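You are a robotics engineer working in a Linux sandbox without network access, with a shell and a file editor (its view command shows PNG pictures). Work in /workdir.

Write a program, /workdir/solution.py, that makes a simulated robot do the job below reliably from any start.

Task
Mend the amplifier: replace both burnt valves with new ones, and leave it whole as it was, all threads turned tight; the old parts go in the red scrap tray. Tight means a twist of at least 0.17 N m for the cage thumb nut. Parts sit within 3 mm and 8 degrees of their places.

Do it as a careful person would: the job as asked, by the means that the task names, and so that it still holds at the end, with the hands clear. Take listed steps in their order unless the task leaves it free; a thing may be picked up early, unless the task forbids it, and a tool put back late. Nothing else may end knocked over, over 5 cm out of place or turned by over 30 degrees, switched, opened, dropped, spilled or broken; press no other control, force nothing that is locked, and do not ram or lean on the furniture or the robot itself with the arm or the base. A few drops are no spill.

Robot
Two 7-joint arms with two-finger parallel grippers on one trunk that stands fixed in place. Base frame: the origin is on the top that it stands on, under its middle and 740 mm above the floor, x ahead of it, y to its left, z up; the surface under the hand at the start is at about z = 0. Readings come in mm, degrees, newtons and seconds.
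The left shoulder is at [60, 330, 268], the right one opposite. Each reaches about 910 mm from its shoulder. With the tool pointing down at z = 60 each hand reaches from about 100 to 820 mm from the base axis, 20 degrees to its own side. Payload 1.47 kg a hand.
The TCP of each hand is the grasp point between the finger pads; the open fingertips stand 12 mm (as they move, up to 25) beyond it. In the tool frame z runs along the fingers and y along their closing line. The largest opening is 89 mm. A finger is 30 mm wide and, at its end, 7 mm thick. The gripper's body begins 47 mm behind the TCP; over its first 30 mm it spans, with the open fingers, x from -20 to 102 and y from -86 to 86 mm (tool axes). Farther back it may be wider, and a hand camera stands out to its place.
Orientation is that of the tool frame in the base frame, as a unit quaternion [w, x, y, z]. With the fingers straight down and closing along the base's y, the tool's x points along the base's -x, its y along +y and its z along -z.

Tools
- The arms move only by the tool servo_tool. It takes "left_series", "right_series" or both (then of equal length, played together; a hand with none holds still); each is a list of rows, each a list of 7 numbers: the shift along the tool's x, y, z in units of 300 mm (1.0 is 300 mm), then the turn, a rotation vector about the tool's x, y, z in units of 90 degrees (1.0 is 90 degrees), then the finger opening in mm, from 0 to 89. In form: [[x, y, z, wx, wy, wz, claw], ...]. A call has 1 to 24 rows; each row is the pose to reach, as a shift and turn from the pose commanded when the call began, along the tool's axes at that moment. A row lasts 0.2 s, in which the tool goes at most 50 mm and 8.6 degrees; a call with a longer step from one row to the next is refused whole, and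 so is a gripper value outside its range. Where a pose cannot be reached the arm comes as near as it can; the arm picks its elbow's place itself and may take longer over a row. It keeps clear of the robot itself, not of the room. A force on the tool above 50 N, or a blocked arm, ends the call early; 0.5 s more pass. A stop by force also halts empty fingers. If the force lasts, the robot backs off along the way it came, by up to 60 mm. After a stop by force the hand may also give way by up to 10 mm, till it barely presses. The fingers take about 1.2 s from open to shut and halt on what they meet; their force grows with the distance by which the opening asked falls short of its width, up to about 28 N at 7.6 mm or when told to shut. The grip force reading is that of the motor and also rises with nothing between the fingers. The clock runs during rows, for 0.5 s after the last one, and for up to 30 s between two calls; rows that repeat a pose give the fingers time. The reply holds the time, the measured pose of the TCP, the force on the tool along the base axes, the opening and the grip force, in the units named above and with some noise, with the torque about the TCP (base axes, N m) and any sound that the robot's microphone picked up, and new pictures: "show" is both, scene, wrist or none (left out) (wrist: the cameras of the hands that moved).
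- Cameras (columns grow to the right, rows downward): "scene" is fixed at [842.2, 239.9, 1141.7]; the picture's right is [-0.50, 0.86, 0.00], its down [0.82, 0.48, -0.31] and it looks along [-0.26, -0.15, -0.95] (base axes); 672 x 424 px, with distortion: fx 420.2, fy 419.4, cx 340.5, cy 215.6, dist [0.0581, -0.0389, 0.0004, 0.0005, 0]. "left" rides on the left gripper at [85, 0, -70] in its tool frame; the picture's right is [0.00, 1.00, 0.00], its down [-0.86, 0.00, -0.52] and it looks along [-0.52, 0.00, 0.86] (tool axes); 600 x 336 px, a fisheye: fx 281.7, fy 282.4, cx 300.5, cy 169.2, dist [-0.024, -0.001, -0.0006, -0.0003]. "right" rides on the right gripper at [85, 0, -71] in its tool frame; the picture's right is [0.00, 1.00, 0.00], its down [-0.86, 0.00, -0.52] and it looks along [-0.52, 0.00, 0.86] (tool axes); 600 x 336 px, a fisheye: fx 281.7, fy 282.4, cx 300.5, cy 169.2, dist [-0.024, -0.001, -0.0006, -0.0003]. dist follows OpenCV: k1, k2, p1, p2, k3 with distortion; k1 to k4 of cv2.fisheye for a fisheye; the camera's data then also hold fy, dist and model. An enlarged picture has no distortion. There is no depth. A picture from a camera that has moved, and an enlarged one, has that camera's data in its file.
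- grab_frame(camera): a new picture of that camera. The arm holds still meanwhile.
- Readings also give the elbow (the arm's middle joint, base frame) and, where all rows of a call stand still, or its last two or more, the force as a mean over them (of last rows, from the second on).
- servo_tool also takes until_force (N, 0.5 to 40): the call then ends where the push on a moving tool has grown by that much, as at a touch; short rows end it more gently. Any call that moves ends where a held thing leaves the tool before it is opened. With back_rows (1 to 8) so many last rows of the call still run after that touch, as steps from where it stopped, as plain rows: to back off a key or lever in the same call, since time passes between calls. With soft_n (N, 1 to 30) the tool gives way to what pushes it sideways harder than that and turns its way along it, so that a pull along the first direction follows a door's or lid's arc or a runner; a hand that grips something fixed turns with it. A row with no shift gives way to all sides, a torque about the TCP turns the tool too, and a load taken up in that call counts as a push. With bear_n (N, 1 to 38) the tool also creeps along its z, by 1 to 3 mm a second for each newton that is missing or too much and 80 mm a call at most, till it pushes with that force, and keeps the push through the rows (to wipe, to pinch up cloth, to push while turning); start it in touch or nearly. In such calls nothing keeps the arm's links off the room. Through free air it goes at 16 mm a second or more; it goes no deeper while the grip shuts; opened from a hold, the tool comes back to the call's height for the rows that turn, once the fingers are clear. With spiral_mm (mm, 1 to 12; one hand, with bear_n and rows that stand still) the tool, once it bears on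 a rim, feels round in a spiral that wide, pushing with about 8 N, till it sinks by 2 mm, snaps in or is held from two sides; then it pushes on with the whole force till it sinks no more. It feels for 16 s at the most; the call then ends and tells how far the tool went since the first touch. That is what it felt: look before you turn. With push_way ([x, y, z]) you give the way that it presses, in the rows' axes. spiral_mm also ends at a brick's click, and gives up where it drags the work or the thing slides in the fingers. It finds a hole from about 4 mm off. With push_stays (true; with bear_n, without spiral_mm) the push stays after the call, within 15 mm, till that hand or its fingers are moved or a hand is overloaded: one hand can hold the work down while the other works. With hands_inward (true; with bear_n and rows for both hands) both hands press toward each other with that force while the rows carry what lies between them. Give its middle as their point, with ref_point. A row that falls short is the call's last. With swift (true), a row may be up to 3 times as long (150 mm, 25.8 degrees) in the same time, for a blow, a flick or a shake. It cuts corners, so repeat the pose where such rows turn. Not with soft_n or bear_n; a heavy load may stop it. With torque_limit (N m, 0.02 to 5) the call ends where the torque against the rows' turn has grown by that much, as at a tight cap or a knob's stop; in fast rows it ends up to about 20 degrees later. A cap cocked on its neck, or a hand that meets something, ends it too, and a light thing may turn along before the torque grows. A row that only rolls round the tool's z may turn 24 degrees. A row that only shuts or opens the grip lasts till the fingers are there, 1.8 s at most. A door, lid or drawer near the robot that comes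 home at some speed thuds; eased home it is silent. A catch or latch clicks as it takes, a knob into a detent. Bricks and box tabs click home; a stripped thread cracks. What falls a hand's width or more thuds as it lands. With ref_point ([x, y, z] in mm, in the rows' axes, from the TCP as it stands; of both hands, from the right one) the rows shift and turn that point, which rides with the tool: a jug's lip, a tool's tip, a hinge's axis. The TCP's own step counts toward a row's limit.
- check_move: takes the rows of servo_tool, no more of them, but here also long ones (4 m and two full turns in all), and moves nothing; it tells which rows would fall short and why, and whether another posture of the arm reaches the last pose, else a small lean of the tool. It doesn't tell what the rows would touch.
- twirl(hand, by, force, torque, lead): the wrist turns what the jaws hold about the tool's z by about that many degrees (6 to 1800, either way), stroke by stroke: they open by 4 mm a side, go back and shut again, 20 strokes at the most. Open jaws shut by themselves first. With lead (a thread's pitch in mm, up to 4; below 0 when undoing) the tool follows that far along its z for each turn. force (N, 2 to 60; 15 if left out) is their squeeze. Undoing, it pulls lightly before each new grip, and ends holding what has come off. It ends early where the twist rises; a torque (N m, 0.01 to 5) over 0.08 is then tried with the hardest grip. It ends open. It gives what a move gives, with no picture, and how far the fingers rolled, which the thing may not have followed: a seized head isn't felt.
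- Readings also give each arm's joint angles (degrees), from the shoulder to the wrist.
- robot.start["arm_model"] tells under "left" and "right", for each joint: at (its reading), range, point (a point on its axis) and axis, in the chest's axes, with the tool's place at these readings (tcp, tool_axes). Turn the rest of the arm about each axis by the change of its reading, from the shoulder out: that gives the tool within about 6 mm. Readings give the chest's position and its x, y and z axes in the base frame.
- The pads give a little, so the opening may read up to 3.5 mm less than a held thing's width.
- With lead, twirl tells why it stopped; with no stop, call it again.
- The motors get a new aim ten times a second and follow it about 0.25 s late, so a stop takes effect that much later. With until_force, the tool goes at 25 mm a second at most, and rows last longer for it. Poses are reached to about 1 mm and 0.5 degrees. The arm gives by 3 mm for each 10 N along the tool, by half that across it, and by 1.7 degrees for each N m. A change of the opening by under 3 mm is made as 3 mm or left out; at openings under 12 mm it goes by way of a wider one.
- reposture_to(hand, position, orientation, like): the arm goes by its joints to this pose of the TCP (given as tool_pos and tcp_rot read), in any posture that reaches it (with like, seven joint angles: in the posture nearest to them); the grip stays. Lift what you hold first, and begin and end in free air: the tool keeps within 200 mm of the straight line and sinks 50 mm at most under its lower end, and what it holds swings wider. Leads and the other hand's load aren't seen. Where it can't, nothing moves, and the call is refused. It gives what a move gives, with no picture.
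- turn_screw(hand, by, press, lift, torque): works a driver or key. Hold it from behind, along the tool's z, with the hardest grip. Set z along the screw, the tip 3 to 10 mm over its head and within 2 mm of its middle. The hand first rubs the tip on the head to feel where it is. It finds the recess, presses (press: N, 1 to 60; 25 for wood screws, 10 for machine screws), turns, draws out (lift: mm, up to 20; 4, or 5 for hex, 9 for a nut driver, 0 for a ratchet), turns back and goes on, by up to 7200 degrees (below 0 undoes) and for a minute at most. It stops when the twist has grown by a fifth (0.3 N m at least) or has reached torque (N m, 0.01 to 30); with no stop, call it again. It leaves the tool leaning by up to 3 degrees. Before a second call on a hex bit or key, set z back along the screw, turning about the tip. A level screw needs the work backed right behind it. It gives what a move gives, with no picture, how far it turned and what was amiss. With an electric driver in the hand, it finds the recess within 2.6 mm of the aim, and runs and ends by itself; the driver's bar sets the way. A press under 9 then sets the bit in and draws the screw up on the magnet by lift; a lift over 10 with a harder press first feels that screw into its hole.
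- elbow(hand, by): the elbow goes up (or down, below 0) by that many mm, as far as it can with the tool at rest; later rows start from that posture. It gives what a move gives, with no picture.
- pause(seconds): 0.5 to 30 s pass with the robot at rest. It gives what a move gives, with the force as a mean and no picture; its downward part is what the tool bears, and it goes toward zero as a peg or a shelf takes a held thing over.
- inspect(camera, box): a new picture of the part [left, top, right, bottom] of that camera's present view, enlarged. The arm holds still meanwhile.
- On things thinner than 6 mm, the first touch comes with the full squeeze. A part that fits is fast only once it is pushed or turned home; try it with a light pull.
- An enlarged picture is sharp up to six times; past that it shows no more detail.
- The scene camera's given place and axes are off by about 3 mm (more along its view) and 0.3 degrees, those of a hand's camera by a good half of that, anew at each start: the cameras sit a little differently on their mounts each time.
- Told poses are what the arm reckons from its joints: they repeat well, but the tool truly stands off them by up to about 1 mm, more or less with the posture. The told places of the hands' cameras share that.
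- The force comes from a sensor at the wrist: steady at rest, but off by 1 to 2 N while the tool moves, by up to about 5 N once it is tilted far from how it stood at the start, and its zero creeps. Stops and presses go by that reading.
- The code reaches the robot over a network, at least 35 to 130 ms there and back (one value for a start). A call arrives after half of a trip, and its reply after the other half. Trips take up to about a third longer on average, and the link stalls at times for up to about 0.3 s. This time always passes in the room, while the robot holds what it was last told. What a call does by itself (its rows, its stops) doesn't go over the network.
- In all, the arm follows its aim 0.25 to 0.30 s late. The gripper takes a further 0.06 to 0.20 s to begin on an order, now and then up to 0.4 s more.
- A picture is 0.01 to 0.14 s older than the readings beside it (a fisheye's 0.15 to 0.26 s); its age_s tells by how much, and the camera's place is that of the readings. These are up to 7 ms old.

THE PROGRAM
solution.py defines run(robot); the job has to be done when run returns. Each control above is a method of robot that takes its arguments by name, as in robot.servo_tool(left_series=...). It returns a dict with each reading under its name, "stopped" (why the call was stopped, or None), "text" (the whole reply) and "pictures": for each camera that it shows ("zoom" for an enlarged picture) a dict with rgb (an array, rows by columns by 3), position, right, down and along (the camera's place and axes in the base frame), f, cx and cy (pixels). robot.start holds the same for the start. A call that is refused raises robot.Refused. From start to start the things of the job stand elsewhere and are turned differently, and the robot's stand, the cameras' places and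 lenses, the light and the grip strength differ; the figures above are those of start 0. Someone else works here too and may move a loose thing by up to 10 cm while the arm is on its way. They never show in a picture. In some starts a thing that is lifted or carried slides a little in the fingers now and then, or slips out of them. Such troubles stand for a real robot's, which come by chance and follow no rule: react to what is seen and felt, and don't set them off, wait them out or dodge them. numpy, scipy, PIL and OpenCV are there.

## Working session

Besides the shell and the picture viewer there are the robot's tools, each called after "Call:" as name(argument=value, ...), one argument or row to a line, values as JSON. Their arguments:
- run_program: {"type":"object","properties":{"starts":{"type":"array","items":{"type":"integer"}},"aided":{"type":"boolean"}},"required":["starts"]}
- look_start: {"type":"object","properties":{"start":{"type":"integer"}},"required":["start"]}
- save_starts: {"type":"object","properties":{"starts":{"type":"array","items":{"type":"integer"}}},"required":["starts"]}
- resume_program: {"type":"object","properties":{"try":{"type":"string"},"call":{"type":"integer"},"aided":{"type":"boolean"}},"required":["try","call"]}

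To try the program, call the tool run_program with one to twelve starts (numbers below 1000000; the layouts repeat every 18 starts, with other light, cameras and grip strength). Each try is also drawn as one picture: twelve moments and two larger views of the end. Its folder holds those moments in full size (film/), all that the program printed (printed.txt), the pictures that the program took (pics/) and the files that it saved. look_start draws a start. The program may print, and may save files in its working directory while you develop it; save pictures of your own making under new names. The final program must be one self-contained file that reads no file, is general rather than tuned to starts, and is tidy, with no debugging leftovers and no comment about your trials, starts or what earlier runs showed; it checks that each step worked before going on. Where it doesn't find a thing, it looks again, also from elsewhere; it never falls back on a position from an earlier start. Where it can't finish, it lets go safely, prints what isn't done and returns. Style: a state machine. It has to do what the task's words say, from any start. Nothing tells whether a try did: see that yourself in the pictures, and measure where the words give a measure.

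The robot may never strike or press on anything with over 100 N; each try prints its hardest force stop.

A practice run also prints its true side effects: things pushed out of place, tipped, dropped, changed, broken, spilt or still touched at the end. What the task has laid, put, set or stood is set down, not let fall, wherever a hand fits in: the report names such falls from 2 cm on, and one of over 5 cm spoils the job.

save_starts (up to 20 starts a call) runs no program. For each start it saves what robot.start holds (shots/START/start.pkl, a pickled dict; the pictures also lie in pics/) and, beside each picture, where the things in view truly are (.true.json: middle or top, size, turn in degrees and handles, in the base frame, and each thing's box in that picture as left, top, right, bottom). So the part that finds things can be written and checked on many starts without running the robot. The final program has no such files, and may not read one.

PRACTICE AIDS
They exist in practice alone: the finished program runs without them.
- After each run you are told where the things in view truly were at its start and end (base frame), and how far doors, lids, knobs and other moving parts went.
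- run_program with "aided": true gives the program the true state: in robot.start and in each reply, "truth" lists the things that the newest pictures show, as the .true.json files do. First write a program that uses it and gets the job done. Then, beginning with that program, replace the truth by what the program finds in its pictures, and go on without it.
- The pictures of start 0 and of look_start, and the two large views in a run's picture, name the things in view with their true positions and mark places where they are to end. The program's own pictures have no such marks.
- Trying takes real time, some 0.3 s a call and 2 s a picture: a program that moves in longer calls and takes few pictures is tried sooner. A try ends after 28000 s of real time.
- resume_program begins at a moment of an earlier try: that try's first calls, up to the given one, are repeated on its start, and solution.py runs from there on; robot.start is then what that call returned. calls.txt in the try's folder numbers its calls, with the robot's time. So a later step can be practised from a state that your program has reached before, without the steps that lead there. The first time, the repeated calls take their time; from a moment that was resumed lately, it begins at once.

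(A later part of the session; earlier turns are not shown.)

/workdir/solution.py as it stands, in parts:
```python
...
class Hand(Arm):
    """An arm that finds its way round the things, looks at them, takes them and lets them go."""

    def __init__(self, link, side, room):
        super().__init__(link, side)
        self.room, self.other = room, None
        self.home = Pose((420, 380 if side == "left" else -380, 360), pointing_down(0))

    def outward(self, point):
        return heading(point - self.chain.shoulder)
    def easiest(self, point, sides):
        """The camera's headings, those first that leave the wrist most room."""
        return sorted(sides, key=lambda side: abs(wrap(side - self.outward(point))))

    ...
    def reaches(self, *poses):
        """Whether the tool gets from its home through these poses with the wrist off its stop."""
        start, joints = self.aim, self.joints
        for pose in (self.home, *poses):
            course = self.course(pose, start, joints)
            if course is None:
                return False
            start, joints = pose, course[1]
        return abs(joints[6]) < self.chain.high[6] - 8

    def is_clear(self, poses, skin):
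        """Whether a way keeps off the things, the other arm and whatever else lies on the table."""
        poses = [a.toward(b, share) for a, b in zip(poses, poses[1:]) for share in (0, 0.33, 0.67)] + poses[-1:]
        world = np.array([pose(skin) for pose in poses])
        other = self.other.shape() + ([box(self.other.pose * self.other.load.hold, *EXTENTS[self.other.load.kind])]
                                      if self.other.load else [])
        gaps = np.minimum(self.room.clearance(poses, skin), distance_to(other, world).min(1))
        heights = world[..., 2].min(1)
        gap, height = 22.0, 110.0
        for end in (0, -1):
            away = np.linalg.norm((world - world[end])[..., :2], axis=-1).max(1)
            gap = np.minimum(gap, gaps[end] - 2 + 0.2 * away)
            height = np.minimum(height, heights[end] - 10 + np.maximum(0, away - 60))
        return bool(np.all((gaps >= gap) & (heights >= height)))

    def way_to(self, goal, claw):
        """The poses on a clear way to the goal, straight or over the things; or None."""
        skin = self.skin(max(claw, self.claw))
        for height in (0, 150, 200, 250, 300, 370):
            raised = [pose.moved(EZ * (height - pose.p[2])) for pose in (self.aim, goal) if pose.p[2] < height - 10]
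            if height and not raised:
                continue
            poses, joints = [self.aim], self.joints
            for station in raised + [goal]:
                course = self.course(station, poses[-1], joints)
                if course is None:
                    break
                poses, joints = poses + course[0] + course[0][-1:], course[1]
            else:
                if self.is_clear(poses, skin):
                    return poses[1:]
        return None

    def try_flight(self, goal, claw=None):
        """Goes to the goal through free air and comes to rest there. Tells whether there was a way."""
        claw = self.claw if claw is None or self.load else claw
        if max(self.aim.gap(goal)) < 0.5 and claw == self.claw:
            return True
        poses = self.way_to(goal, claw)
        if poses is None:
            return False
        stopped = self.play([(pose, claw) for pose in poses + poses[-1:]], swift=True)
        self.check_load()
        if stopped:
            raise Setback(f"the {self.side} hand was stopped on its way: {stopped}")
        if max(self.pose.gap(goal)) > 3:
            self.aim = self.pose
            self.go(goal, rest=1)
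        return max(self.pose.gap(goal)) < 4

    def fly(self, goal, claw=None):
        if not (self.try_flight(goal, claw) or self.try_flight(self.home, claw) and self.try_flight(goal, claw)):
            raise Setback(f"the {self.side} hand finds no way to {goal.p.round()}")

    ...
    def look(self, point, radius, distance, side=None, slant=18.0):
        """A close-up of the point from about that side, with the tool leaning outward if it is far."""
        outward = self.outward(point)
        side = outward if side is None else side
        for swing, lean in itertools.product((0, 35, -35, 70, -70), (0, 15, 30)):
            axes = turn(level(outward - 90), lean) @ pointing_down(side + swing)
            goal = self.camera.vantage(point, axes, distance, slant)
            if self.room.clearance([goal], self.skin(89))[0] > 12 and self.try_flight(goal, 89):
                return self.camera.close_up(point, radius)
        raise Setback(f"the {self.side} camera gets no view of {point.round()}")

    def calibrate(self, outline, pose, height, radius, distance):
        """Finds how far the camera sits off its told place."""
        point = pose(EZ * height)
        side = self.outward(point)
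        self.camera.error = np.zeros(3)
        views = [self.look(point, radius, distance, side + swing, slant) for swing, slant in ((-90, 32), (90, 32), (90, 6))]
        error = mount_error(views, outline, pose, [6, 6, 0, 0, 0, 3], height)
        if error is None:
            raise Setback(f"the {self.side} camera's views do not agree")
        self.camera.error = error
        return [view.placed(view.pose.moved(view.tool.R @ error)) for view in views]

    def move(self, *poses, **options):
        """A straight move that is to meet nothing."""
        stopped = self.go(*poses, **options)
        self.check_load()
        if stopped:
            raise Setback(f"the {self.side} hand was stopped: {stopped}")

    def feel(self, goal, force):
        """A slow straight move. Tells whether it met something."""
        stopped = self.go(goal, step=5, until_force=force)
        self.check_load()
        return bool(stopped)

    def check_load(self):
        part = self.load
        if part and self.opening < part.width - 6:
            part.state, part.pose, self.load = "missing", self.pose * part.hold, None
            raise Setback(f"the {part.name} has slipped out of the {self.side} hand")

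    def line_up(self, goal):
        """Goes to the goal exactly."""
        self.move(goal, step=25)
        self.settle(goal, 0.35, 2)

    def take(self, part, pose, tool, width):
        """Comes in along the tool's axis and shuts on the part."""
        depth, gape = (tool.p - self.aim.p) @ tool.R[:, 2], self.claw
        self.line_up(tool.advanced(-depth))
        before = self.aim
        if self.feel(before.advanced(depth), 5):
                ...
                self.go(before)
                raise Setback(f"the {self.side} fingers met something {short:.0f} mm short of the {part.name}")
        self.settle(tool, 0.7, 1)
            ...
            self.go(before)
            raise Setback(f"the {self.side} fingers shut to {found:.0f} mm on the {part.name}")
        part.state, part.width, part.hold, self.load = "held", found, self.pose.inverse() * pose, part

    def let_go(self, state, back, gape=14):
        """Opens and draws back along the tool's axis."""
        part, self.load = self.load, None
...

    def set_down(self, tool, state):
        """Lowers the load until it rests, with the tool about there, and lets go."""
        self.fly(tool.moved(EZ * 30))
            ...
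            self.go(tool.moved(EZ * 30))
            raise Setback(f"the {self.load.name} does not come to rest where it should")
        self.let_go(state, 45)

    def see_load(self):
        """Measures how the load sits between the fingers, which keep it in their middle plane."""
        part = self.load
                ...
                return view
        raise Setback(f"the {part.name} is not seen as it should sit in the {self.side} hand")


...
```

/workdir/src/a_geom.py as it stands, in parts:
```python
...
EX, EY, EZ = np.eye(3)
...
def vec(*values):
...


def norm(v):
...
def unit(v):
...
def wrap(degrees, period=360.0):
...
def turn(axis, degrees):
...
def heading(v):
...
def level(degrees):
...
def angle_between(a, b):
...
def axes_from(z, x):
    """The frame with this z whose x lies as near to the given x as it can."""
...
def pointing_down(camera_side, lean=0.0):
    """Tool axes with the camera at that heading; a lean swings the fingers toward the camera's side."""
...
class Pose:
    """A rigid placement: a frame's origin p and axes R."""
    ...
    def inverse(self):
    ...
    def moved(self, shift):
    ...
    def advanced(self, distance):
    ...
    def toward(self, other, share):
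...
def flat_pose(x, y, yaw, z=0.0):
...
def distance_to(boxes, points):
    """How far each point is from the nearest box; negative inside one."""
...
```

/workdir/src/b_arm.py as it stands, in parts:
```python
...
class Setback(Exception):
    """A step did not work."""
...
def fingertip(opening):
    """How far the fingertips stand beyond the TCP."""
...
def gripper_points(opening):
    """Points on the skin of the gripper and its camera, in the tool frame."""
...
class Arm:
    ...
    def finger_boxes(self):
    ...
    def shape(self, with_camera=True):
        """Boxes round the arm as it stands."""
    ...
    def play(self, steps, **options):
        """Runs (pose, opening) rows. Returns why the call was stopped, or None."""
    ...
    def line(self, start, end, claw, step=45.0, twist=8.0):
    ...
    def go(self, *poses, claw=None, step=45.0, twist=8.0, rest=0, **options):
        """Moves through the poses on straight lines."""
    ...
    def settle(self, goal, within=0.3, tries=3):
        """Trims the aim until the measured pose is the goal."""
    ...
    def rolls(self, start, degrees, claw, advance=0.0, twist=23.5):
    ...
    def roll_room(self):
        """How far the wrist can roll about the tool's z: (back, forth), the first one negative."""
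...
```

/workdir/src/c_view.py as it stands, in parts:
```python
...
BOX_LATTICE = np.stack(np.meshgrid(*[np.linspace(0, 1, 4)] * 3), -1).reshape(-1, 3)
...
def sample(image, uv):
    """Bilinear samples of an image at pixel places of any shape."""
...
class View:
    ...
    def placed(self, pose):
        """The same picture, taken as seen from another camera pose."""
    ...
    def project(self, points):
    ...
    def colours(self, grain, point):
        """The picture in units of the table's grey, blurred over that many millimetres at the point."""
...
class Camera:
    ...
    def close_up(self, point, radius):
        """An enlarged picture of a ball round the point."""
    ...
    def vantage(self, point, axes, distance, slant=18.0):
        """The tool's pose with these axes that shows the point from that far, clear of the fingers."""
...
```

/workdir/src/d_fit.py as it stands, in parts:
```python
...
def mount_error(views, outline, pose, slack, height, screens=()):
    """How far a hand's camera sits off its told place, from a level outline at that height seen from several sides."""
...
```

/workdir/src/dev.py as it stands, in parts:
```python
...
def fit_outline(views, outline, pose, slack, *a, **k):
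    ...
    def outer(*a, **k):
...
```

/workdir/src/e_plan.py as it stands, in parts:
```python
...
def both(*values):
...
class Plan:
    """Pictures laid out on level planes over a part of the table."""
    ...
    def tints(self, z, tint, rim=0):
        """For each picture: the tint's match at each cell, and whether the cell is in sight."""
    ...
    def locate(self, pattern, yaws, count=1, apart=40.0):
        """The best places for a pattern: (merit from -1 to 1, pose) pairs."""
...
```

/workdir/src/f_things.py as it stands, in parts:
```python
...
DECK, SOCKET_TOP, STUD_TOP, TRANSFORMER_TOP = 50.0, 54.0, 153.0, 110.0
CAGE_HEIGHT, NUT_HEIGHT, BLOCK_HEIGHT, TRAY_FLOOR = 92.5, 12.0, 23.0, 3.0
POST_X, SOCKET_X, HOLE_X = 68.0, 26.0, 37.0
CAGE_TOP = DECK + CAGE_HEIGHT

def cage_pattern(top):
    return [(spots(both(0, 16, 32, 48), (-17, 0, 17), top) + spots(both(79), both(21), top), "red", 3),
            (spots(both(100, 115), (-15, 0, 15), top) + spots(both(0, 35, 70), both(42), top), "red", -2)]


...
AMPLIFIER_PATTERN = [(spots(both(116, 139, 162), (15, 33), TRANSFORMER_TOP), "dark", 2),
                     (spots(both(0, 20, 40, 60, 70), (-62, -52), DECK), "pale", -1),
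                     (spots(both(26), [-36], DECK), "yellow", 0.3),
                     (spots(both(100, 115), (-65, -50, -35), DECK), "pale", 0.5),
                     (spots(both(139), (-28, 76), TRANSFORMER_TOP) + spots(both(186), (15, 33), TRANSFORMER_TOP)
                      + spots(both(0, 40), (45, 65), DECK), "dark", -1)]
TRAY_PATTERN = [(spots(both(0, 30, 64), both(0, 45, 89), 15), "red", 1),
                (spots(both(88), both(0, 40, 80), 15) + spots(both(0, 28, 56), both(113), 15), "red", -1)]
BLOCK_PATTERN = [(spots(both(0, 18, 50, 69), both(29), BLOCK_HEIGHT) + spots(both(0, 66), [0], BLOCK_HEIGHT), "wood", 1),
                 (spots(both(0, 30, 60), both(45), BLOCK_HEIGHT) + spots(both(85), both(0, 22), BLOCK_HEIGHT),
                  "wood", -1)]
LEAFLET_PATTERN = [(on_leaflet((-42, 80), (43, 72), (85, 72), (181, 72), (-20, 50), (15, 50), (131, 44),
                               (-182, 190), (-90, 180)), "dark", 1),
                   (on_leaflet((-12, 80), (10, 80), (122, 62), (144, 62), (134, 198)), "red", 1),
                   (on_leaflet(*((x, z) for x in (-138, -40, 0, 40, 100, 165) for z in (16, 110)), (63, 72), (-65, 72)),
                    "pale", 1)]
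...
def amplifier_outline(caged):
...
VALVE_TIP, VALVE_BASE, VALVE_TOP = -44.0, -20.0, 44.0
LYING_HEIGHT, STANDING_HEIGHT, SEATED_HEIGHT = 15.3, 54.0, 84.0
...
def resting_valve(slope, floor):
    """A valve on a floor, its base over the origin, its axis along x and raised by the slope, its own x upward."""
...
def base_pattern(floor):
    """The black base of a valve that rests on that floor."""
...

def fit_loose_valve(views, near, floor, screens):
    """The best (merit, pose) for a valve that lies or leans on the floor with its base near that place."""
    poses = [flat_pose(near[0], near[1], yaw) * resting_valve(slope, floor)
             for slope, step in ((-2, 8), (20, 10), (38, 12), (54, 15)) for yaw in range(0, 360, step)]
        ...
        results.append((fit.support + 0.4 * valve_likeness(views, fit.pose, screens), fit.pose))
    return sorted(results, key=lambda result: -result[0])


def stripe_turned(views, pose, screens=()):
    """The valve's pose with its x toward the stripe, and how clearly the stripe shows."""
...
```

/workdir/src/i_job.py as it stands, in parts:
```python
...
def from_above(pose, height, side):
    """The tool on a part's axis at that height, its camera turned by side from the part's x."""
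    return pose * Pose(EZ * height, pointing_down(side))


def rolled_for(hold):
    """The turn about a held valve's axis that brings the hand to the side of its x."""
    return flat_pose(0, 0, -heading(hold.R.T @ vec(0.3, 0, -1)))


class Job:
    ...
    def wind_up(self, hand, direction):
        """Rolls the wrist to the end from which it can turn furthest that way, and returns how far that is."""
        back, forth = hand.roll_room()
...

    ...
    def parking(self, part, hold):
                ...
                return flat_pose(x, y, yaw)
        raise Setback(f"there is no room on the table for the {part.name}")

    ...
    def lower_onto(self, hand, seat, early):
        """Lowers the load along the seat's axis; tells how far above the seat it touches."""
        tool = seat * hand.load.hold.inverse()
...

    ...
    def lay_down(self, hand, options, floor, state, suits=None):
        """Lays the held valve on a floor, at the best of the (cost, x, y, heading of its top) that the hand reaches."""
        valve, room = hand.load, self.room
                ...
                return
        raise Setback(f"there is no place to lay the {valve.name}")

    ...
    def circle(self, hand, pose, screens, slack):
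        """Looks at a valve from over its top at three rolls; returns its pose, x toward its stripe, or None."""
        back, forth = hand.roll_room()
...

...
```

```bash
cd /workdir; python3 - <<'E'
s=open('src/f_things.py').read()
s=s.replace('''def cage_pattern(top):
    return [''','''def cage_pattern(floor):
    top = floor + CAGE_HEIGHT
    return [''')
s=s.replace('''def fit_loose_valve(views, near, floor, screens):
    """The best (merit, pose) for a valve that lies or leans on the floor with its base near that place."""
    poses = [flat_pose(near[0], near[1], yaw) * resting_valve(slope, floor)''','''def looks_burnt(views, pose):
    """Whether a valve's glass is brown."""
    axis = pose(np.outer((0, 6, 12, 18, 24), EZ))
    r, g, b = np.vstack([sample(view.colours(1.5, pose.p), view.project(axis)) for view in views]).T + 0.03
    return np.median((r - b) / g) > 0.27


def fit_loose_valve(views, near, screens):
    """The best (merit, pose) for a valve that lies or leans with its base about over that point of a floor."""
    poses = [flat_pose(near[0], near[1], yaw) * resting_valve(slope, near[2])''')
s=s.replace('''    return sorted(results, key=lambda result: -result[0])
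''','''    return max(results, key=lambda result: result[0])
''')
open('src/f_things.py','w').write(s)
E
cat > src/g_room.py <<'E'
# ---------------------------------------------------------------- the table's state, and room to move in

FLOOR_STEP = 6.0
EXTENTS = {"nut": (both(12.5), both(12.5), (0, NUT_HEIGHT)),
           "cage": (both(84), both(26), (0, CAGE_HEIGHT)),
           "valve": (both(14), both(14), (VALVE_TIP, VALVE_TOP))}
# For each kind of part: its outline, and the height and radius of a ball that holds what shows of it.
LOOKS = {"nut": (nut_outline, NUT_HEIGHT, 26), "cage": (cage_outline, CAGE_HEIGHT, 95), "valve": (valve_outline, 0, 48)}
PATTERNS = {"nut": (nut_pattern, [0]), "cage": (cage_pattern, np.arange(0, 180, 4)), "valve": (base_pattern, [0])}
ON_SEAT = ("fitted", "started", "mended")


class Part:
    """A nut, the cage or a valve.

    state is fitted (on its seat, to come off), held, loose, standing (a valve on end), missing, lost, scrapped,
    started (a nut on its thread) or mended (on its seat for good). rise is how far it stands above its seat,
    pose where it was last known off its seat, hold its pose in the frame of the tool that has it."""

    def __init__(self, kind, name, state, seat=None):
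        self.kind, self.name, self.state, self.seat = kind, name, state, seat
        self.pose = self.hold = self.width = None
        self.rise = 0.0

    def box(self, pose):
        return box(pose, *EXTENTS[self.kind])

    def points(self, pose):
        _, low, high = self.box(pose)
        return pose(low + (high - low) * BOX_LATTICE)


class Room:
    """Where everything stands."""

    def __init__(self):
        self.amplifier = self.tray = self.block = self.leaflet = None
        self.floor = self.floor_cells = None
        self.reserved = []
        self.posts = [flat_pose(x, 0, 0, CAGE_TOP) for x in both(POST_X)]
        self.nuts = [Part("nut", "thumb nut", "fitted", seat) for seat in self.posts]
        self.cage = Part("cage", "cage", "fitted", flat_pose(0, 0, 0, DECK))
        self.sockets = [flat_pose(x, 0, -90, SEATED_HEIGHT) for x in both(SOCKET_X)]
        self.burnt = [Part("valve", "burnt valve", "fitted", seat) for seat in self.sockets]
        self.new = [Part("valve", "new valve", "missing") for _ in self.sockets]
        self.parts = self.nuts + [self.cage] + self.burnt + self.new

    def where(self, part):
        """The pose of a part that is in no hand, or None."""
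        if part.state in ON_SEAT:
            return self.amplifier and (self.amplifier * part.seat).moved(EZ * part.rise)
        return None if part.state in ("held", "missing", "lost") else part.pose

    def free_seats(self, part):
        """The empty seats that would take the part."""
        seats = {"nut": self.posts, "cage": [self.cage.seat], "valve": self.sockets}[part.kind]
        return [seat for seat in seats if not any(other.seat is seat and other.state in ON_SEAT for other in self.parts)]

    def in_tray(self, point):
        return bool(np.all(np.abs(self.tray.inverse()(point)[:2]) < (66, 91)))

    def part_boxes(self, without=None):
        return [part.box(self.where(part)) for part in self.parts if part is not without and self.where(part)]

    def boxes(self, without=None):
        things = ((self.amplifier, amplifier_boxes), (self.tray, tray_boxes), (self.block, block_boxes),
                  (self.leaflet, leaflet_boxes))
        return [item for pose, shape in things if pose for item in shape(pose)] + self.part_boxes(without)

    def boxes_above(self, height, without=None):
        return [item for item in self.boxes(without) if max(item[0](np.array(item[1:]))[:, 2]) > height]

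    def clearance(self, poses, points, without=None):
        """For each tool pose, how near its points come to a thing or the table."""
        world = np.array([pose(points) for pose in poses])
        low, high = world.min((0, 1)), world.max((0, 1))
        middle = ((low + high) / 2)[None]
        near = [item for item in self.boxes(without) if distance_to([item], middle)[0] < norm(high - low) / 2 + 40]
        return np.minimum(distance_to(near, world), world[..., 2]).min(1)

    def furnish(self, views):
        """Finds the amplifier, the tray, the valve block and the leaflet. Tells whether all were found."""
        plan, caged = Plan(views, (520, 0), (320, 600), 6.0), self.cage.state in ON_SEAT
        self.leaflet = Plan(views, (300, 0), (220, 450), 6.0).locate(LEAFLET_PATTERN, np.arange(40, 140, 3))[0][1]
        things = (("amplifier", AMPLIFIER_PATTERN + (cage_pattern(DECK) if caged else []), 360, amplifier_outline(caged)),
                  ("tray", TRAY_PATTERN, 180, tray_outline), ("block", BLOCK_PATTERN, 180, block_outline))
        for name, pattern, yaws, outline in things:
            for merit, guess in plan.locate(pattern, np.arange(0, yaws, 4), 2, 100):
                fits = [(fit_outline([view], outline, guess, [9, 9, 0, 0, 0, 5], fine=1.0), view) for view in views[-4:]]
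                fits = [(fit.support * fit.seen + (0.3 if view.tool else 0), fit.pose) for fit, view in fits
                        if fit.support * fit.seen > 0.4]
                if fits and merit > 0.2:
                    setattr(self, name, max(fits, key=lambda fit: fit[0])[1])
                    break
            else:
                return False
        return True

    def map_floor(self, views):
        """Notes where bare table shows between the things that stand on it."""
        plan = Plan(views, (500, 0), (400, 650), FLOOR_STEP, self.boxes())
        match, seen = plan.tints(0.0, "table")
        bare = ndimage.binary_closing((match * seen).sum(0) > 0.4 * seen.sum(0), iterations=1)
        cells = plan.cells(0.0)
        corners = [pose(low + (high - low) * BOX_LATTICE) for pose, low, high in self.boxes()]
        corners = np.vstack(corners + [[(60, 330, 0), (60, -330, 0)]])[:, :2]
        between = spatial.Delaunay(corners).find_simplex(cells[..., :2]) >= 0
        self.floor, self.floor_cells = bare & ndimage.binary_dilation(between, iterations=5), cells

    def vacate(self, part, pose):
        """Notes that a part has left that place."""
        self.floor |= distance_to([part.box(pose)], self.floor_cells + EZ * 10) < 25

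    def floor_room(self, points):
        """How far bare table reaches round each point."""
        bare = self.floor.copy()
        for lift in (3, 25):
            bare &= distance_to(self.boxes() + self.reserved, self.floor_cells + EZ * lift) > FLOOR_STEP / 2
        room = ndimage.distance_transform_edt(np.pad(bare, 1))[1:-1, 1:-1] * FLOOR_STEP
        cells = (points - self.floor_cells[0, 0])[..., :2] / FLOOR_STEP
        return ndimage.map_coordinates(room, np.moveaxis(cells, -1, 0), order=1)

    def floor_under(self, point):
        """The height of the level surface on which a thing with its middle there rests."""
        floors = [floor for floor in (TRAY_FLOOR, BLOCK_HEIGHT, DECK, TRANSFORMER_TOP, CAGE_TOP)
                  if floor < point[2] - 5 and self.bears(vec(point[0], point[1], floor))]
        return max(floors, default=0.0)

    def bears(self, point):
        """Whether that point lies on an open, level surface."""
        things = self.boxes(self.cage) if self.cage.state not in ON_SEAT else self.boxes()
        below, above = distance_to(things, np.array([point - EZ, point + 1.2 * EZ]))
        return above > 0 and (point[2] == 0 or below < 0)

    def likely_places(self, kind, views, centre, half):
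        """Where the views may show a loose part of that kind, the likeliest first: poses on the floors under them."""
        pattern, yaws = PATTERNS[kind]
        places = []
        for floor in (0.0,) if kind == "cage" else (0.0, TRAY_FLOOR, BLOCK_HEIGHT, DECK, TRANSFORMER_TOP, CAGE_TOP):
            plan = Plan(views, centre, half, 3.0 if kind == "nut" else 4.0, self.boxes_above(max(floor + 5, 35)))
            for merit, pose in plan.locate(pattern(floor), yaws, 20, 30):
                if merit > 0.1 and self.bears(pose.p + EZ * floor):
                    places.append((merit - max(0, norm(pose.p - plan.centre) - 120) / 600, pose.moved(EZ * floor)))
        return [pose for _, pose in sorted(places, key=lambda place: -place[0])]


def valve_grips(valve):
    """Ways to take a valve that lies or leans: (cost, use, tool pose, the valve's width there).

    The use is passing for a firm grip that leaves the top free for the other hand, else firm or pinch."""
    upright = Pose(valve.p, axes_from(valve.R[:, 2], EZ))
    slope = 90 - angle_between(valve.R[:, 2], EZ)
    pitches = (0,) if slope < 10 else (slope, slope - 15, slope + 15, slope - 30)
    grips = []
    for along, tilt, depth, pitch, side in itertools.product((-22, -18, -14, -6, 4, 12, 20), range(-32, 33, 8),
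                                                             (12, 9, 6, 3, 0), pitches, (1, -1)):
        width = 32 if along < 0 else 29
        axes = turn(EZ, tilt) @ turn(EY, -pitch) @ axes_from(-EX, -side * EZ)
        tool = upright * Pose(EZ * along, axes).advanced(depth - fingertip(width))
        use = "pinch" if depth < 6 else "passing" if side > 0 and pitch == 0 and along <= -14 else "firm"
        cost = abs(tilt) / 12 + (12 - depth) / 3 + abs(along + 18) / 8 + abs(pitch - slope) / 15
        grips.append((cost, use, tool, width))
    return grips


E
cat > src/h_hand.py <<'E'
# ---------------------------------------------------------------- a hand that knows the room

NUT_GRIP, CAGE_GRIP, VALVE_GRIP = 27.5, 85.0, 32.0
NUT_WIDTH, CAGE_WIDTH, GLASS_WIDTH = 24.8, 52.0, 28.8
STRIPE_SIDES = (55, -55, 70, -70, 90, -90, 120, -120)
LOW_FLIGHT, ROLL = 110.0, 21.0


def from_above(pose, height, side):
    """The tool on a part's axis at that height, its camera turned by side from the part's x."""
    return pose * Pose(EZ * height, pointing_down(side))


def rolled_for(hold):
    """The turn about a held valve's axis that brings the hand to the side of its x."""
    return flat_pose(0, 0, -heading(hold.R.T @ vec(0.3, 0, -1)))


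class Hand(Arm):
    """An arm that finds its way round the things, looks at them, takes them and lets them go."""

    def __init__(self, link, side, room):
        super().__init__(link, side)
        self.room, self.other = room, None
        self.home = Pose((420, 380 if side == "left" else -380, 360), pointing_down(0))

    # ---- finding ways

    def outward(self, point):
        return heading(point - self.chain.shoulder)

    def span(self, point):
        return norm((point - self.chain.shoulder)[:2])

    def easiest(self, point, sides):
        """The camera's headings, those first that leave the wrist most room."""
        return sorted(sides, key=lambda side: abs(wrap(side - self.outward(point))))

    def skin(self, claw):
        if self.load:
            return np.vstack([gripper_points(self.load.width), self.load.points(self.load.hold)])
        return gripper_points(claw)

    def load_boxes(self):
        return [self.load.box(self.pose * self.load.hold)] if self.load else []

    def reaches(self, *poses):
        """Whether the tool gets from its home through these poses with the wrist off its stop."""
        start, joints = self.aim, self.joints
        for pose in (self.home, *poses):
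            course = self.course(pose, start, joints)
            if course is None:
                return False
            start, joints = pose, course[1]
        return abs(joints[6]) < self.chain.high[6] - 8

    def is_clear(self, poses, skin):
        """Whether a way keeps off the things, the other arm and whatever else lies on the table."""
        poses = [a.toward(b, share) for a, b in zip(poses, poses[1:]) for share in (0, 0.33, 0.67)] + poses[-1:]
        world = np.array([pose(skin) for pose in poses])
        other = self.other.shape() + self.other.load_boxes()
        gaps = np.minimum(self.room.clearance(poses, skin), distance_to(other, world).min(1))
        heights = world[..., 2].min(1)
        gap, height = 22.0, LOW_FLIGHT
        for end in (0, -1):
            away = np.linalg.norm((world - world[end])[..., :2], axis=-1).max(1)
            gap = np.minimum(gap, gaps[end] - 2 + 0.2 * away)
            height = np.minimum(height, heights[end] - 10 + np.maximum(0, away - 60))
        return bool(np.all((gaps >= gap) & (heights >= height)))

    def way_to(self, goal, skin):
        """The poses on a clear way to the goal, straight or over the things; or None."""
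        for height in (0, 150, 200, 250, 300, 370):
            raised = [pose.moved(EZ * (height - pose.p[2])) for pose in (self.aim, goal) if pose.p[2] < height - 10]
            if height and not raised:
                continue
            poses, joints = [self.aim], self.joints
            for station in raised + [goal]:
                course = self.course(station, poses[-1], joints)
                if course is None:
                    break
                poses, joints = poses + course[0] + course[0][-1:], course[1]
            else:
                if self.is_clear(poses, skin):
                    return poses
        return None

    # ---- moving

    def try_flight(self, goal, claw=None):
        """Goes to the goal through free air, slowly where it sinks low. Tells whether there was a way."""
        claw = self.claw if claw is None or self.load else claw
        if max(self.aim.gap(goal)) < 0.5 and claw == self.claw:
            return True
        skin = self.skin(max(claw, self.claw))
        poses = self.way_to(goal, skin)
        if poses is None:
            return False
        rows = []
        for a, b in zip(poses, poses[1:] + poses[-1:]):
            sinks = b.p[2] < a.p[2] - 5 and b(skin)[:, 2].min() < LOW_FLIGHT - 10
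            rows += self.line(a, b, claw, 16 if sinks else 50, 25)
        stopped = self.play(rows, swift=True)
        self.check_load()
        if stopped:
            raise Setback(f"the {self.side} hand was stopped on its way: {stopped}")
        if max(self.pose.gap(goal)) > 3:
            self.aim = self.pose
            self.move(goal, rest=1)
        return max(self.pose.gap(goal)) < 4

    def fly(self, goal, claw=None):
        if not (self.try_flight(goal, claw) or self.try_flight(self.home, claw) and self.try_flight(goal, claw)):
            raise Setback(f"the {self.side} hand finds no way to {goal.p.round()}")

    def go_home(self):
        self.fly(self.home, 89)

    def move(self, *poses, **options):
        """A straight move that is to meet nothing."""
        stopped = self.go(*poses, **options)
        self.check_load()
        if stopped:
            raise Setback(f"the {self.side} hand was stopped: {stopped}")

    def feel(self, goal, force):
        """A slow straight move. Tells whether it met something."""
        stopped = self.go(goal, step=5, until_force=force)
        self.check_load()
        return bool(stopped)

    def press(self, force, spiral):
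        """Pushes along the tool's axis and feels round for a way in. Tells whether something snapped."""
        self.play([(self.aim, self.claw)] * 2, bear_n=force, spiral_mm=spiral)
        self.check_load()
        return "snap" in self.link.latest["text"]

    def line_up(self, goal):
        """Goes to the goal exactly."""
        self.move(goal, step=25)
        self.settle(goal, 0.35, 2)

    def wind_up(self, direction):
        """Rolls the wrist to the end from which it can turn furthest that way, and returns how far that is."""
        back, forth = self.roll_room()
        self.play(self.rolls(self.aim, (back + 6) if direction > 0 else (forth - 6), self.claw))
        return direction * (forth - back - 12)

    def withdraw(self):
        """Draws back from whatever the fingers are close to."""
        self.grip(self.claw if self.load else max(self.claw, min(89, self.opening + 8)), rest=1)
        near = self.room.amplifier and self.room.clearance([self.aim], self.skin(self.claw))[0] < 25
        if near or norm(self.aim.p - self.other.aim.p) < 200:
            self.go(self.aim.advanced(-60), step=10)
        self.check_load()

    # ---- looking

    def try_look(self, point, radius, distance, side=None, slant=18.0):
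        """A close-up of the point from about that side, with the tool leaning outward if it is far; or None."""
        outward = self.outward(point)
        side = outward if side is None else side
        for further, swing, lean in itertools.product((0, 70), (0, 35, -35, 70, -70), (0, 15, 30)):
            axes = turn(level(outward - 90), lean) @ pointing_down(side + swing)
            goal = self.camera.vantage(point, axes, distance + further, slant)
            if self.room.clearance([goal], self.skin(89))[0] > 12 and self.try_flight(goal, 89):
                view = self.camera.close_up(point, radius)
                view.screens += self.load_boxes() + self.other.load_boxes()
                return view
        return None

    def look(self, point, radius, distance, side=None, slant=18.0):
        view = self.try_look(point, radius, distance, side, slant)
        if view is None:
            raise Setback(f"the {self.side} camera gets no view of {point.round()}")
        return view

    def look_round(self, point, radius, distance, swings=(70, -70)):
        """Close-ups from those of several sides that the hand gets to."""
        views = [self.try_look(point, radius, distance, self.outward(point) + swing, 16) for swing in swings]
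        return [view for view in views if view]

    def calibrate(self, outline, pose, height, radius, distance):
        """Finds how far the camera sits off its told place, and returns the views that this took."""
        point = pose(EZ * height)
        views = [self.look(point, radius, distance, self.outward(point) + swing, slant)
                 for swing, slant in ((-90, 32), (90, 32), (90, 6))]
        error = mount_error(views, outline, pose, [7, 7, 0, 0, 0, 3], height)
        if error is None:
            raise Setback(f"the {self.side} camera's views do not agree")
        self.camera.error = error
        return [view.placed(view.pose.moved(view.tool.R @ error)) for view in views]

    def sight(self, part, pose, slack):
        """The part's pose as the camera sees it from here, or None if it is not about there."""
        outline, middle, radius = LOOKS[part.kind]
        view = self.camera.close_up(pose(EZ * middle), radius + 4)
        screens = self.room.boxes(part) if part.kind == "valve" else ()
        fit = fit_outline([view], outline, pose, slack, screens)
        return fit.pose if fit.support > 0.45 else None

    def see_loose(self, part, near, swings=(70, -70)):
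        """The pose of a part that lies about at that place of a floor, from close views; or None."""
        room = self.room
        outline, middle, radius = LOOKS[part.kind]
        views = self.look_round(near(EZ * max(middle, 18)), radius + 47, 230, swings)
        if not views:
            return None
        if part.kind != "valve":
            fit = fit_outline(views, outline, near, [8, 8, 0, 0, 0, 6 if part is room.cage else 0])
            return fit.pose if fit.support > 0.55 else None
        floor, screens = near.p[2], room.boxes(part)
        base = Plan(views, near.p, 40, 2.0, room.part_boxes(part)).locate(base_pattern(floor), [0])[0][1].p + EZ * floor
        places = [base] + ([near.p] if norm(base - near.p) > 10 else [])
        merit, pose = max((fit_loose_valve(views, place, screens) for place in places), key=lambda result: result[0])
        known = distance_to(room.part_boxes(part), pose.p[None])[0] < 5
        if merit < 0.55 or known or looks_burnt(views, pose) != (part in room.burnt):
            return None
        if abs(pose.R[2, 2]) > 0.15:
            return pose
        return flat_pose(*pose(EZ * VALVE_BASE)[:2], heading(pose.R[:, 2])) * resting_valve(-2, floor)

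    def circle(self, pose, screens, slack):
        """Looks at a valve from over its top at three rolls; returns its pose, x toward its stripe, or None."""
        back, forth = self.roll_room()
        way, views = math.copysign(120, back + forth), []
        for roll in ((back + forth) / 2 - way, way, way):
            rows = self.rolls(self.aim, roll, self.claw)
            self.play(rows + rows[-1:] * 2)
            views.append(self.camera.close_up(pose.p, 52))
        fit = fit_outline(views, valve_outline, pose, slack, screens)
        pose, clarity = stripe_turned(views, fit.pose, screens)
        return pose if fit.support > 0.4 and clarity > 0.12 else None

    def see_load(self):
        """Measures how the load sits between the fingers, which keep it in their middle plane."""
        part = self.load
        outline, middle, radius = LOOKS[part.kind]
        pivot = part.hold(EZ * middle) * (1, 0, 1)
        axes = axes_from(part.hold.R[:, 2] * (1, 0, 1), part.hold.R[:, 0] * (1, part.kind != "cage", 1))
        held = Pose(pivot, axes).advanced(-middle)
        view = self.camera.close_up(self.pose(pivot), radius)
        view.screens = self.finger_boxes()
        for shift, tilt in ((2, 3), (6, 12), (12, 25)):
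            fit = fit_outline([view], outline, view.tool * held, [shift, 0.3, shift, 0, tilt, 0],
                              frame=view.tool * Pose(pivot, np.eye(3)))
            if fit.support > 0.45:
                part.hold = view.tool.inverse() * fit.pose
                return
        self.check_load()
        raise Setback(f"the {part.name} is not seen as it should sit in the {self.side} hand")

    # ---- choosing grips and places

    def plugging_grip(self, valve, pose):
        """A grip from above on a valve with which the hand can plug it in: (tool, socket), or (None, None)."""
        room, skin = self.room, gripper_points(GLASS_WIDTH + 12)
        sockets = sorted(room.free_seats(valve), key=lambda socket: -self.span((room.amplifier * socket).p))
        for lean, side, socket in itertools.product((0, 14), STRIPE_SIDES, sockets):
            grip = Pose(EZ * VALVE_GRIP, pointing_down(side, lean))
            seated = room.amplifier * socket * grip
            if (room.clearance([seated, pose * grip], skin, valve).min() > 3
                    and self.reaches(seated.moved(EZ * 125), seated) and self.reaches(pose * grip)):
                return pose * grip, socket
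        return None, None

    def lying_grip(self, valve, pose, uses):
        """The best grip of one of these uses on a valve that lies or leans: (tool, width), or None."""
        grips = [grip for grip in valve_grips(pose) if grip[1] in uses]
        if not grips or self.span(pose.p) > 780:
            return None
        gaps = np.min([self.room.clearance([grip[2].advanced(-back) for grip in grips], gripper_points(38), valve)
                       for back in (0, 12, 50)], 0)
        ranks = sorted((grip[0] - min(gap, 4) / 2, k) for k, (grip, gap) in enumerate(zip(grips, gaps)) if gap >= 1.5)
        for _, k in ranks[:60]:
            if self.reaches(grips[k][2].advanced(-60), grips[k][2]):
                return grips[k][2:]
        return None

    def rolling_stroke(self, valve):
        """How shut fingertips on its glass roll a valve to where it can be taken: (tool, way), or None."""
        pose, room, skin = valve.pose, self.room, gripper_points(12)
        if abs(pose.R[2, 2]) > 0.15 or self.span(pose.p) > 780:
            return None
        for sign, lean in itertools.product((1, -1), (0, 10)):
            way = sign * unit(np.cross(EZ, pose.R[:, 2]))
            rolled = pose.moved(way * ROLL)
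            if (distance_to(room.boxes(valve), rolled(np.outer((-30, -10, 10, 35), EZ))).min() < 13
                    or not self.lying_grip(valve, rolled, ("passing", "firm"))):
                continue
            side = self.easiest(pose.p, (heading(way), heading(-way)))[0]
            touch = pose(EZ * 11) + EZ * GLASS_WIDTH / 2 - way * ROLL / 2
            tool = Pose(touch, pointing_down(side, lean)).advanced(-fingertip(12))
            ends = [tool, tool.moved(way * 2 * ROLL)]
            if room.clearance(ends, skin, valve).min() > 3 and self.reaches(tool.moved(EZ * 40), *ends):
                return tool, way
        return None

    def parking(self, part, hold):
        """A pose on bare table for a nut or the cage, which the hand reaches with that hold."""
        room, options = self.room, []
        (length, _), (width, _), _ = EXTENTS[part.kind]
        cells = room.floor_cells[::2, ::2].reshape(-1, 3)
        cells = cells[room.floor_room(cells) > width + 10]
        costs = [norm(cell - room.amplifier.p) / 100 + max(0, 280 - norm(cell - room.block.p)) / 30
                 + max(0, self.span(cell) - 600) / 30 for cell in cells]
        for yaw in range(0, 360, 15):
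            spine = np.outer(np.linspace(-1, 1, 7) * (length - 0.6 * width), level(yaw))
            spares = room.floor_room(cells[:, None] + spine).min(1) - width
            side = yaw + hold.inverse().yaw
            options += [(cost - min(spare, 40) / 8 + abs(wrap(side - self.outward(cell))) / 120, *cell[:2], yaw)
                        for cell, cost, spare in zip(cells, costs, spares) if spare > 10]
        skin = gripper_points(2 * width + 24)
        for _, x, y, yaw in sorted(options):
            tool = flat_pose(x, y, yaw) * hold.inverse()
            if (room.clearance([tool.moved(EZ * 15), tool.moved(EZ * 60)], skin).min() > 14
                    and self.reaches(tool.moved(EZ * 90), tool)):
                return flat_pose(x, y, yaw)
        raise Setback(f"there is no room on the table for the {part.name}")

    # ---- taking and letting go

    def check_load(self):
        part = self.load
        if part and self.opening < part.width - 6:
            part.state, part.pose, self.load = "missing", self.pose * part.hold, None
            raise Setback(f"the {part.name} has slipped out of the {self.side} hand")

    def close_on(self, part, tool, width):
        """Comes in along the tool's axis and shuts on the part."""
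        depth, gape = (tool.p - self.aim.p) @ tool.R[:, 2], self.claw
        self.line_up(tool.advanced(-depth))
        before = self.aim
        if self.feel(before.advanced(depth), 5):
            short = (tool.p - self.pose.p) @ tool.R[:, 2]
            if short > 2.5:
                self.go(before)
                raise Setback(f"the {self.side} fingers met something {short:.0f} mm short of the {part.name}")
        self.settle(tool, 0.7, 1)
        found = self.grip(max(12, width - 14))
        if abs(found - width) > 3.5:
            self.grip(gape)
            self.go(before)
            raise Setback(f"the {self.side} fingers shut to {found:.0f} mm on the {part.name}")

    def carry(self, part, pose):
        """Notes that the part between the fingers, which has that pose, now goes with the hand."""
        if part.state == "loose":
            self.room.vacate(part, pose)
        part.state, part.rise, part.width, part.hold = "held", 0.0, self.opening, self.pose.inverse() * pose
        self.load = part

    def take(self, part, pose, tool, width):
        self.close_on(part, tool, width)
        self.carry(part, pose)

    def let_go(self, state, back, gape=14):
        """Opens and draws back along the tool's axis."""
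        part, self.load = self.load, None
        part.state, part.pose = state, self.pose * part.hold
        self.grip(part.width + gape)
        self.move(self.aim.advanced(-back), step=20)

    def set_down(self, tool, state):
        """Lowers the load until it rests, with the tool about there, and lets go."""
        self.fly(tool.moved(EZ * 30))
        self.move(tool.moved(EZ * 16), step=8)
        touched = self.feel(tool.moved(-EZ * 12), 2.5)
        if not touched or self.pose.p[2] > tool.p[2] + 12:
            self.move(tool.moved(EZ * 30))
            raise Setback(f"the {self.load.name} does not come to rest where it should")
        self.let_go(state, 45)

    def lay_down(self, options, floor, state):
        """Lays the held valve on a floor, at the best of the (cost, x, y, heading of its top) that the hand reaches."""
        valve, room = self.load, self.room
        rolled, skin = rolled_for(valve.hold), gripper_points(valve.width + 14)
        slopes = (28, 36, 45) if abs(valve.hold.R[2, 2]) > 0.8 else (-2, 15, 28)
        options = sorted((cost + slope / 10, x, y, yaw, slope) for cost, x, y, yaw in options for slope in slopes)
        for _, x, y, yaw, slope in options[:3000]:
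            tool = flat_pose(x, y, yaw) * resting_valve(slope, floor) * rolled * valve.hold.inverse()
            if (room.clearance([tool.moved(EZ * 3), tool.advanced(-45), tool.moved(EZ * 30)], skin).min() > 4
                    and self.reaches(tool.moved(EZ * 100), tool)):
                self.set_down(tool, state)
                valve.pose = flat_pose(x, y, yaw) * resting_valve(-2, floor)
                return
        raise Setback(f"there is no place to lay the {valve.name}")

    def lower_onto(self, seat, early):
        """Lowers the load along the seat's axis; tells how far above the seat it touches."""
        tool = seat * self.load.hold.inverse()
        self.line_up(tool.moved(EZ * (early + 5)))
        self.feel(self.aim.moved(-EZ * (early + 9)), 3)
        return self.height_over(seat)

    def height_over(self, seat):
        return (self.pose * self.load.hold).p[2] - seat.p[2]


E
```

```text
(no output)
```

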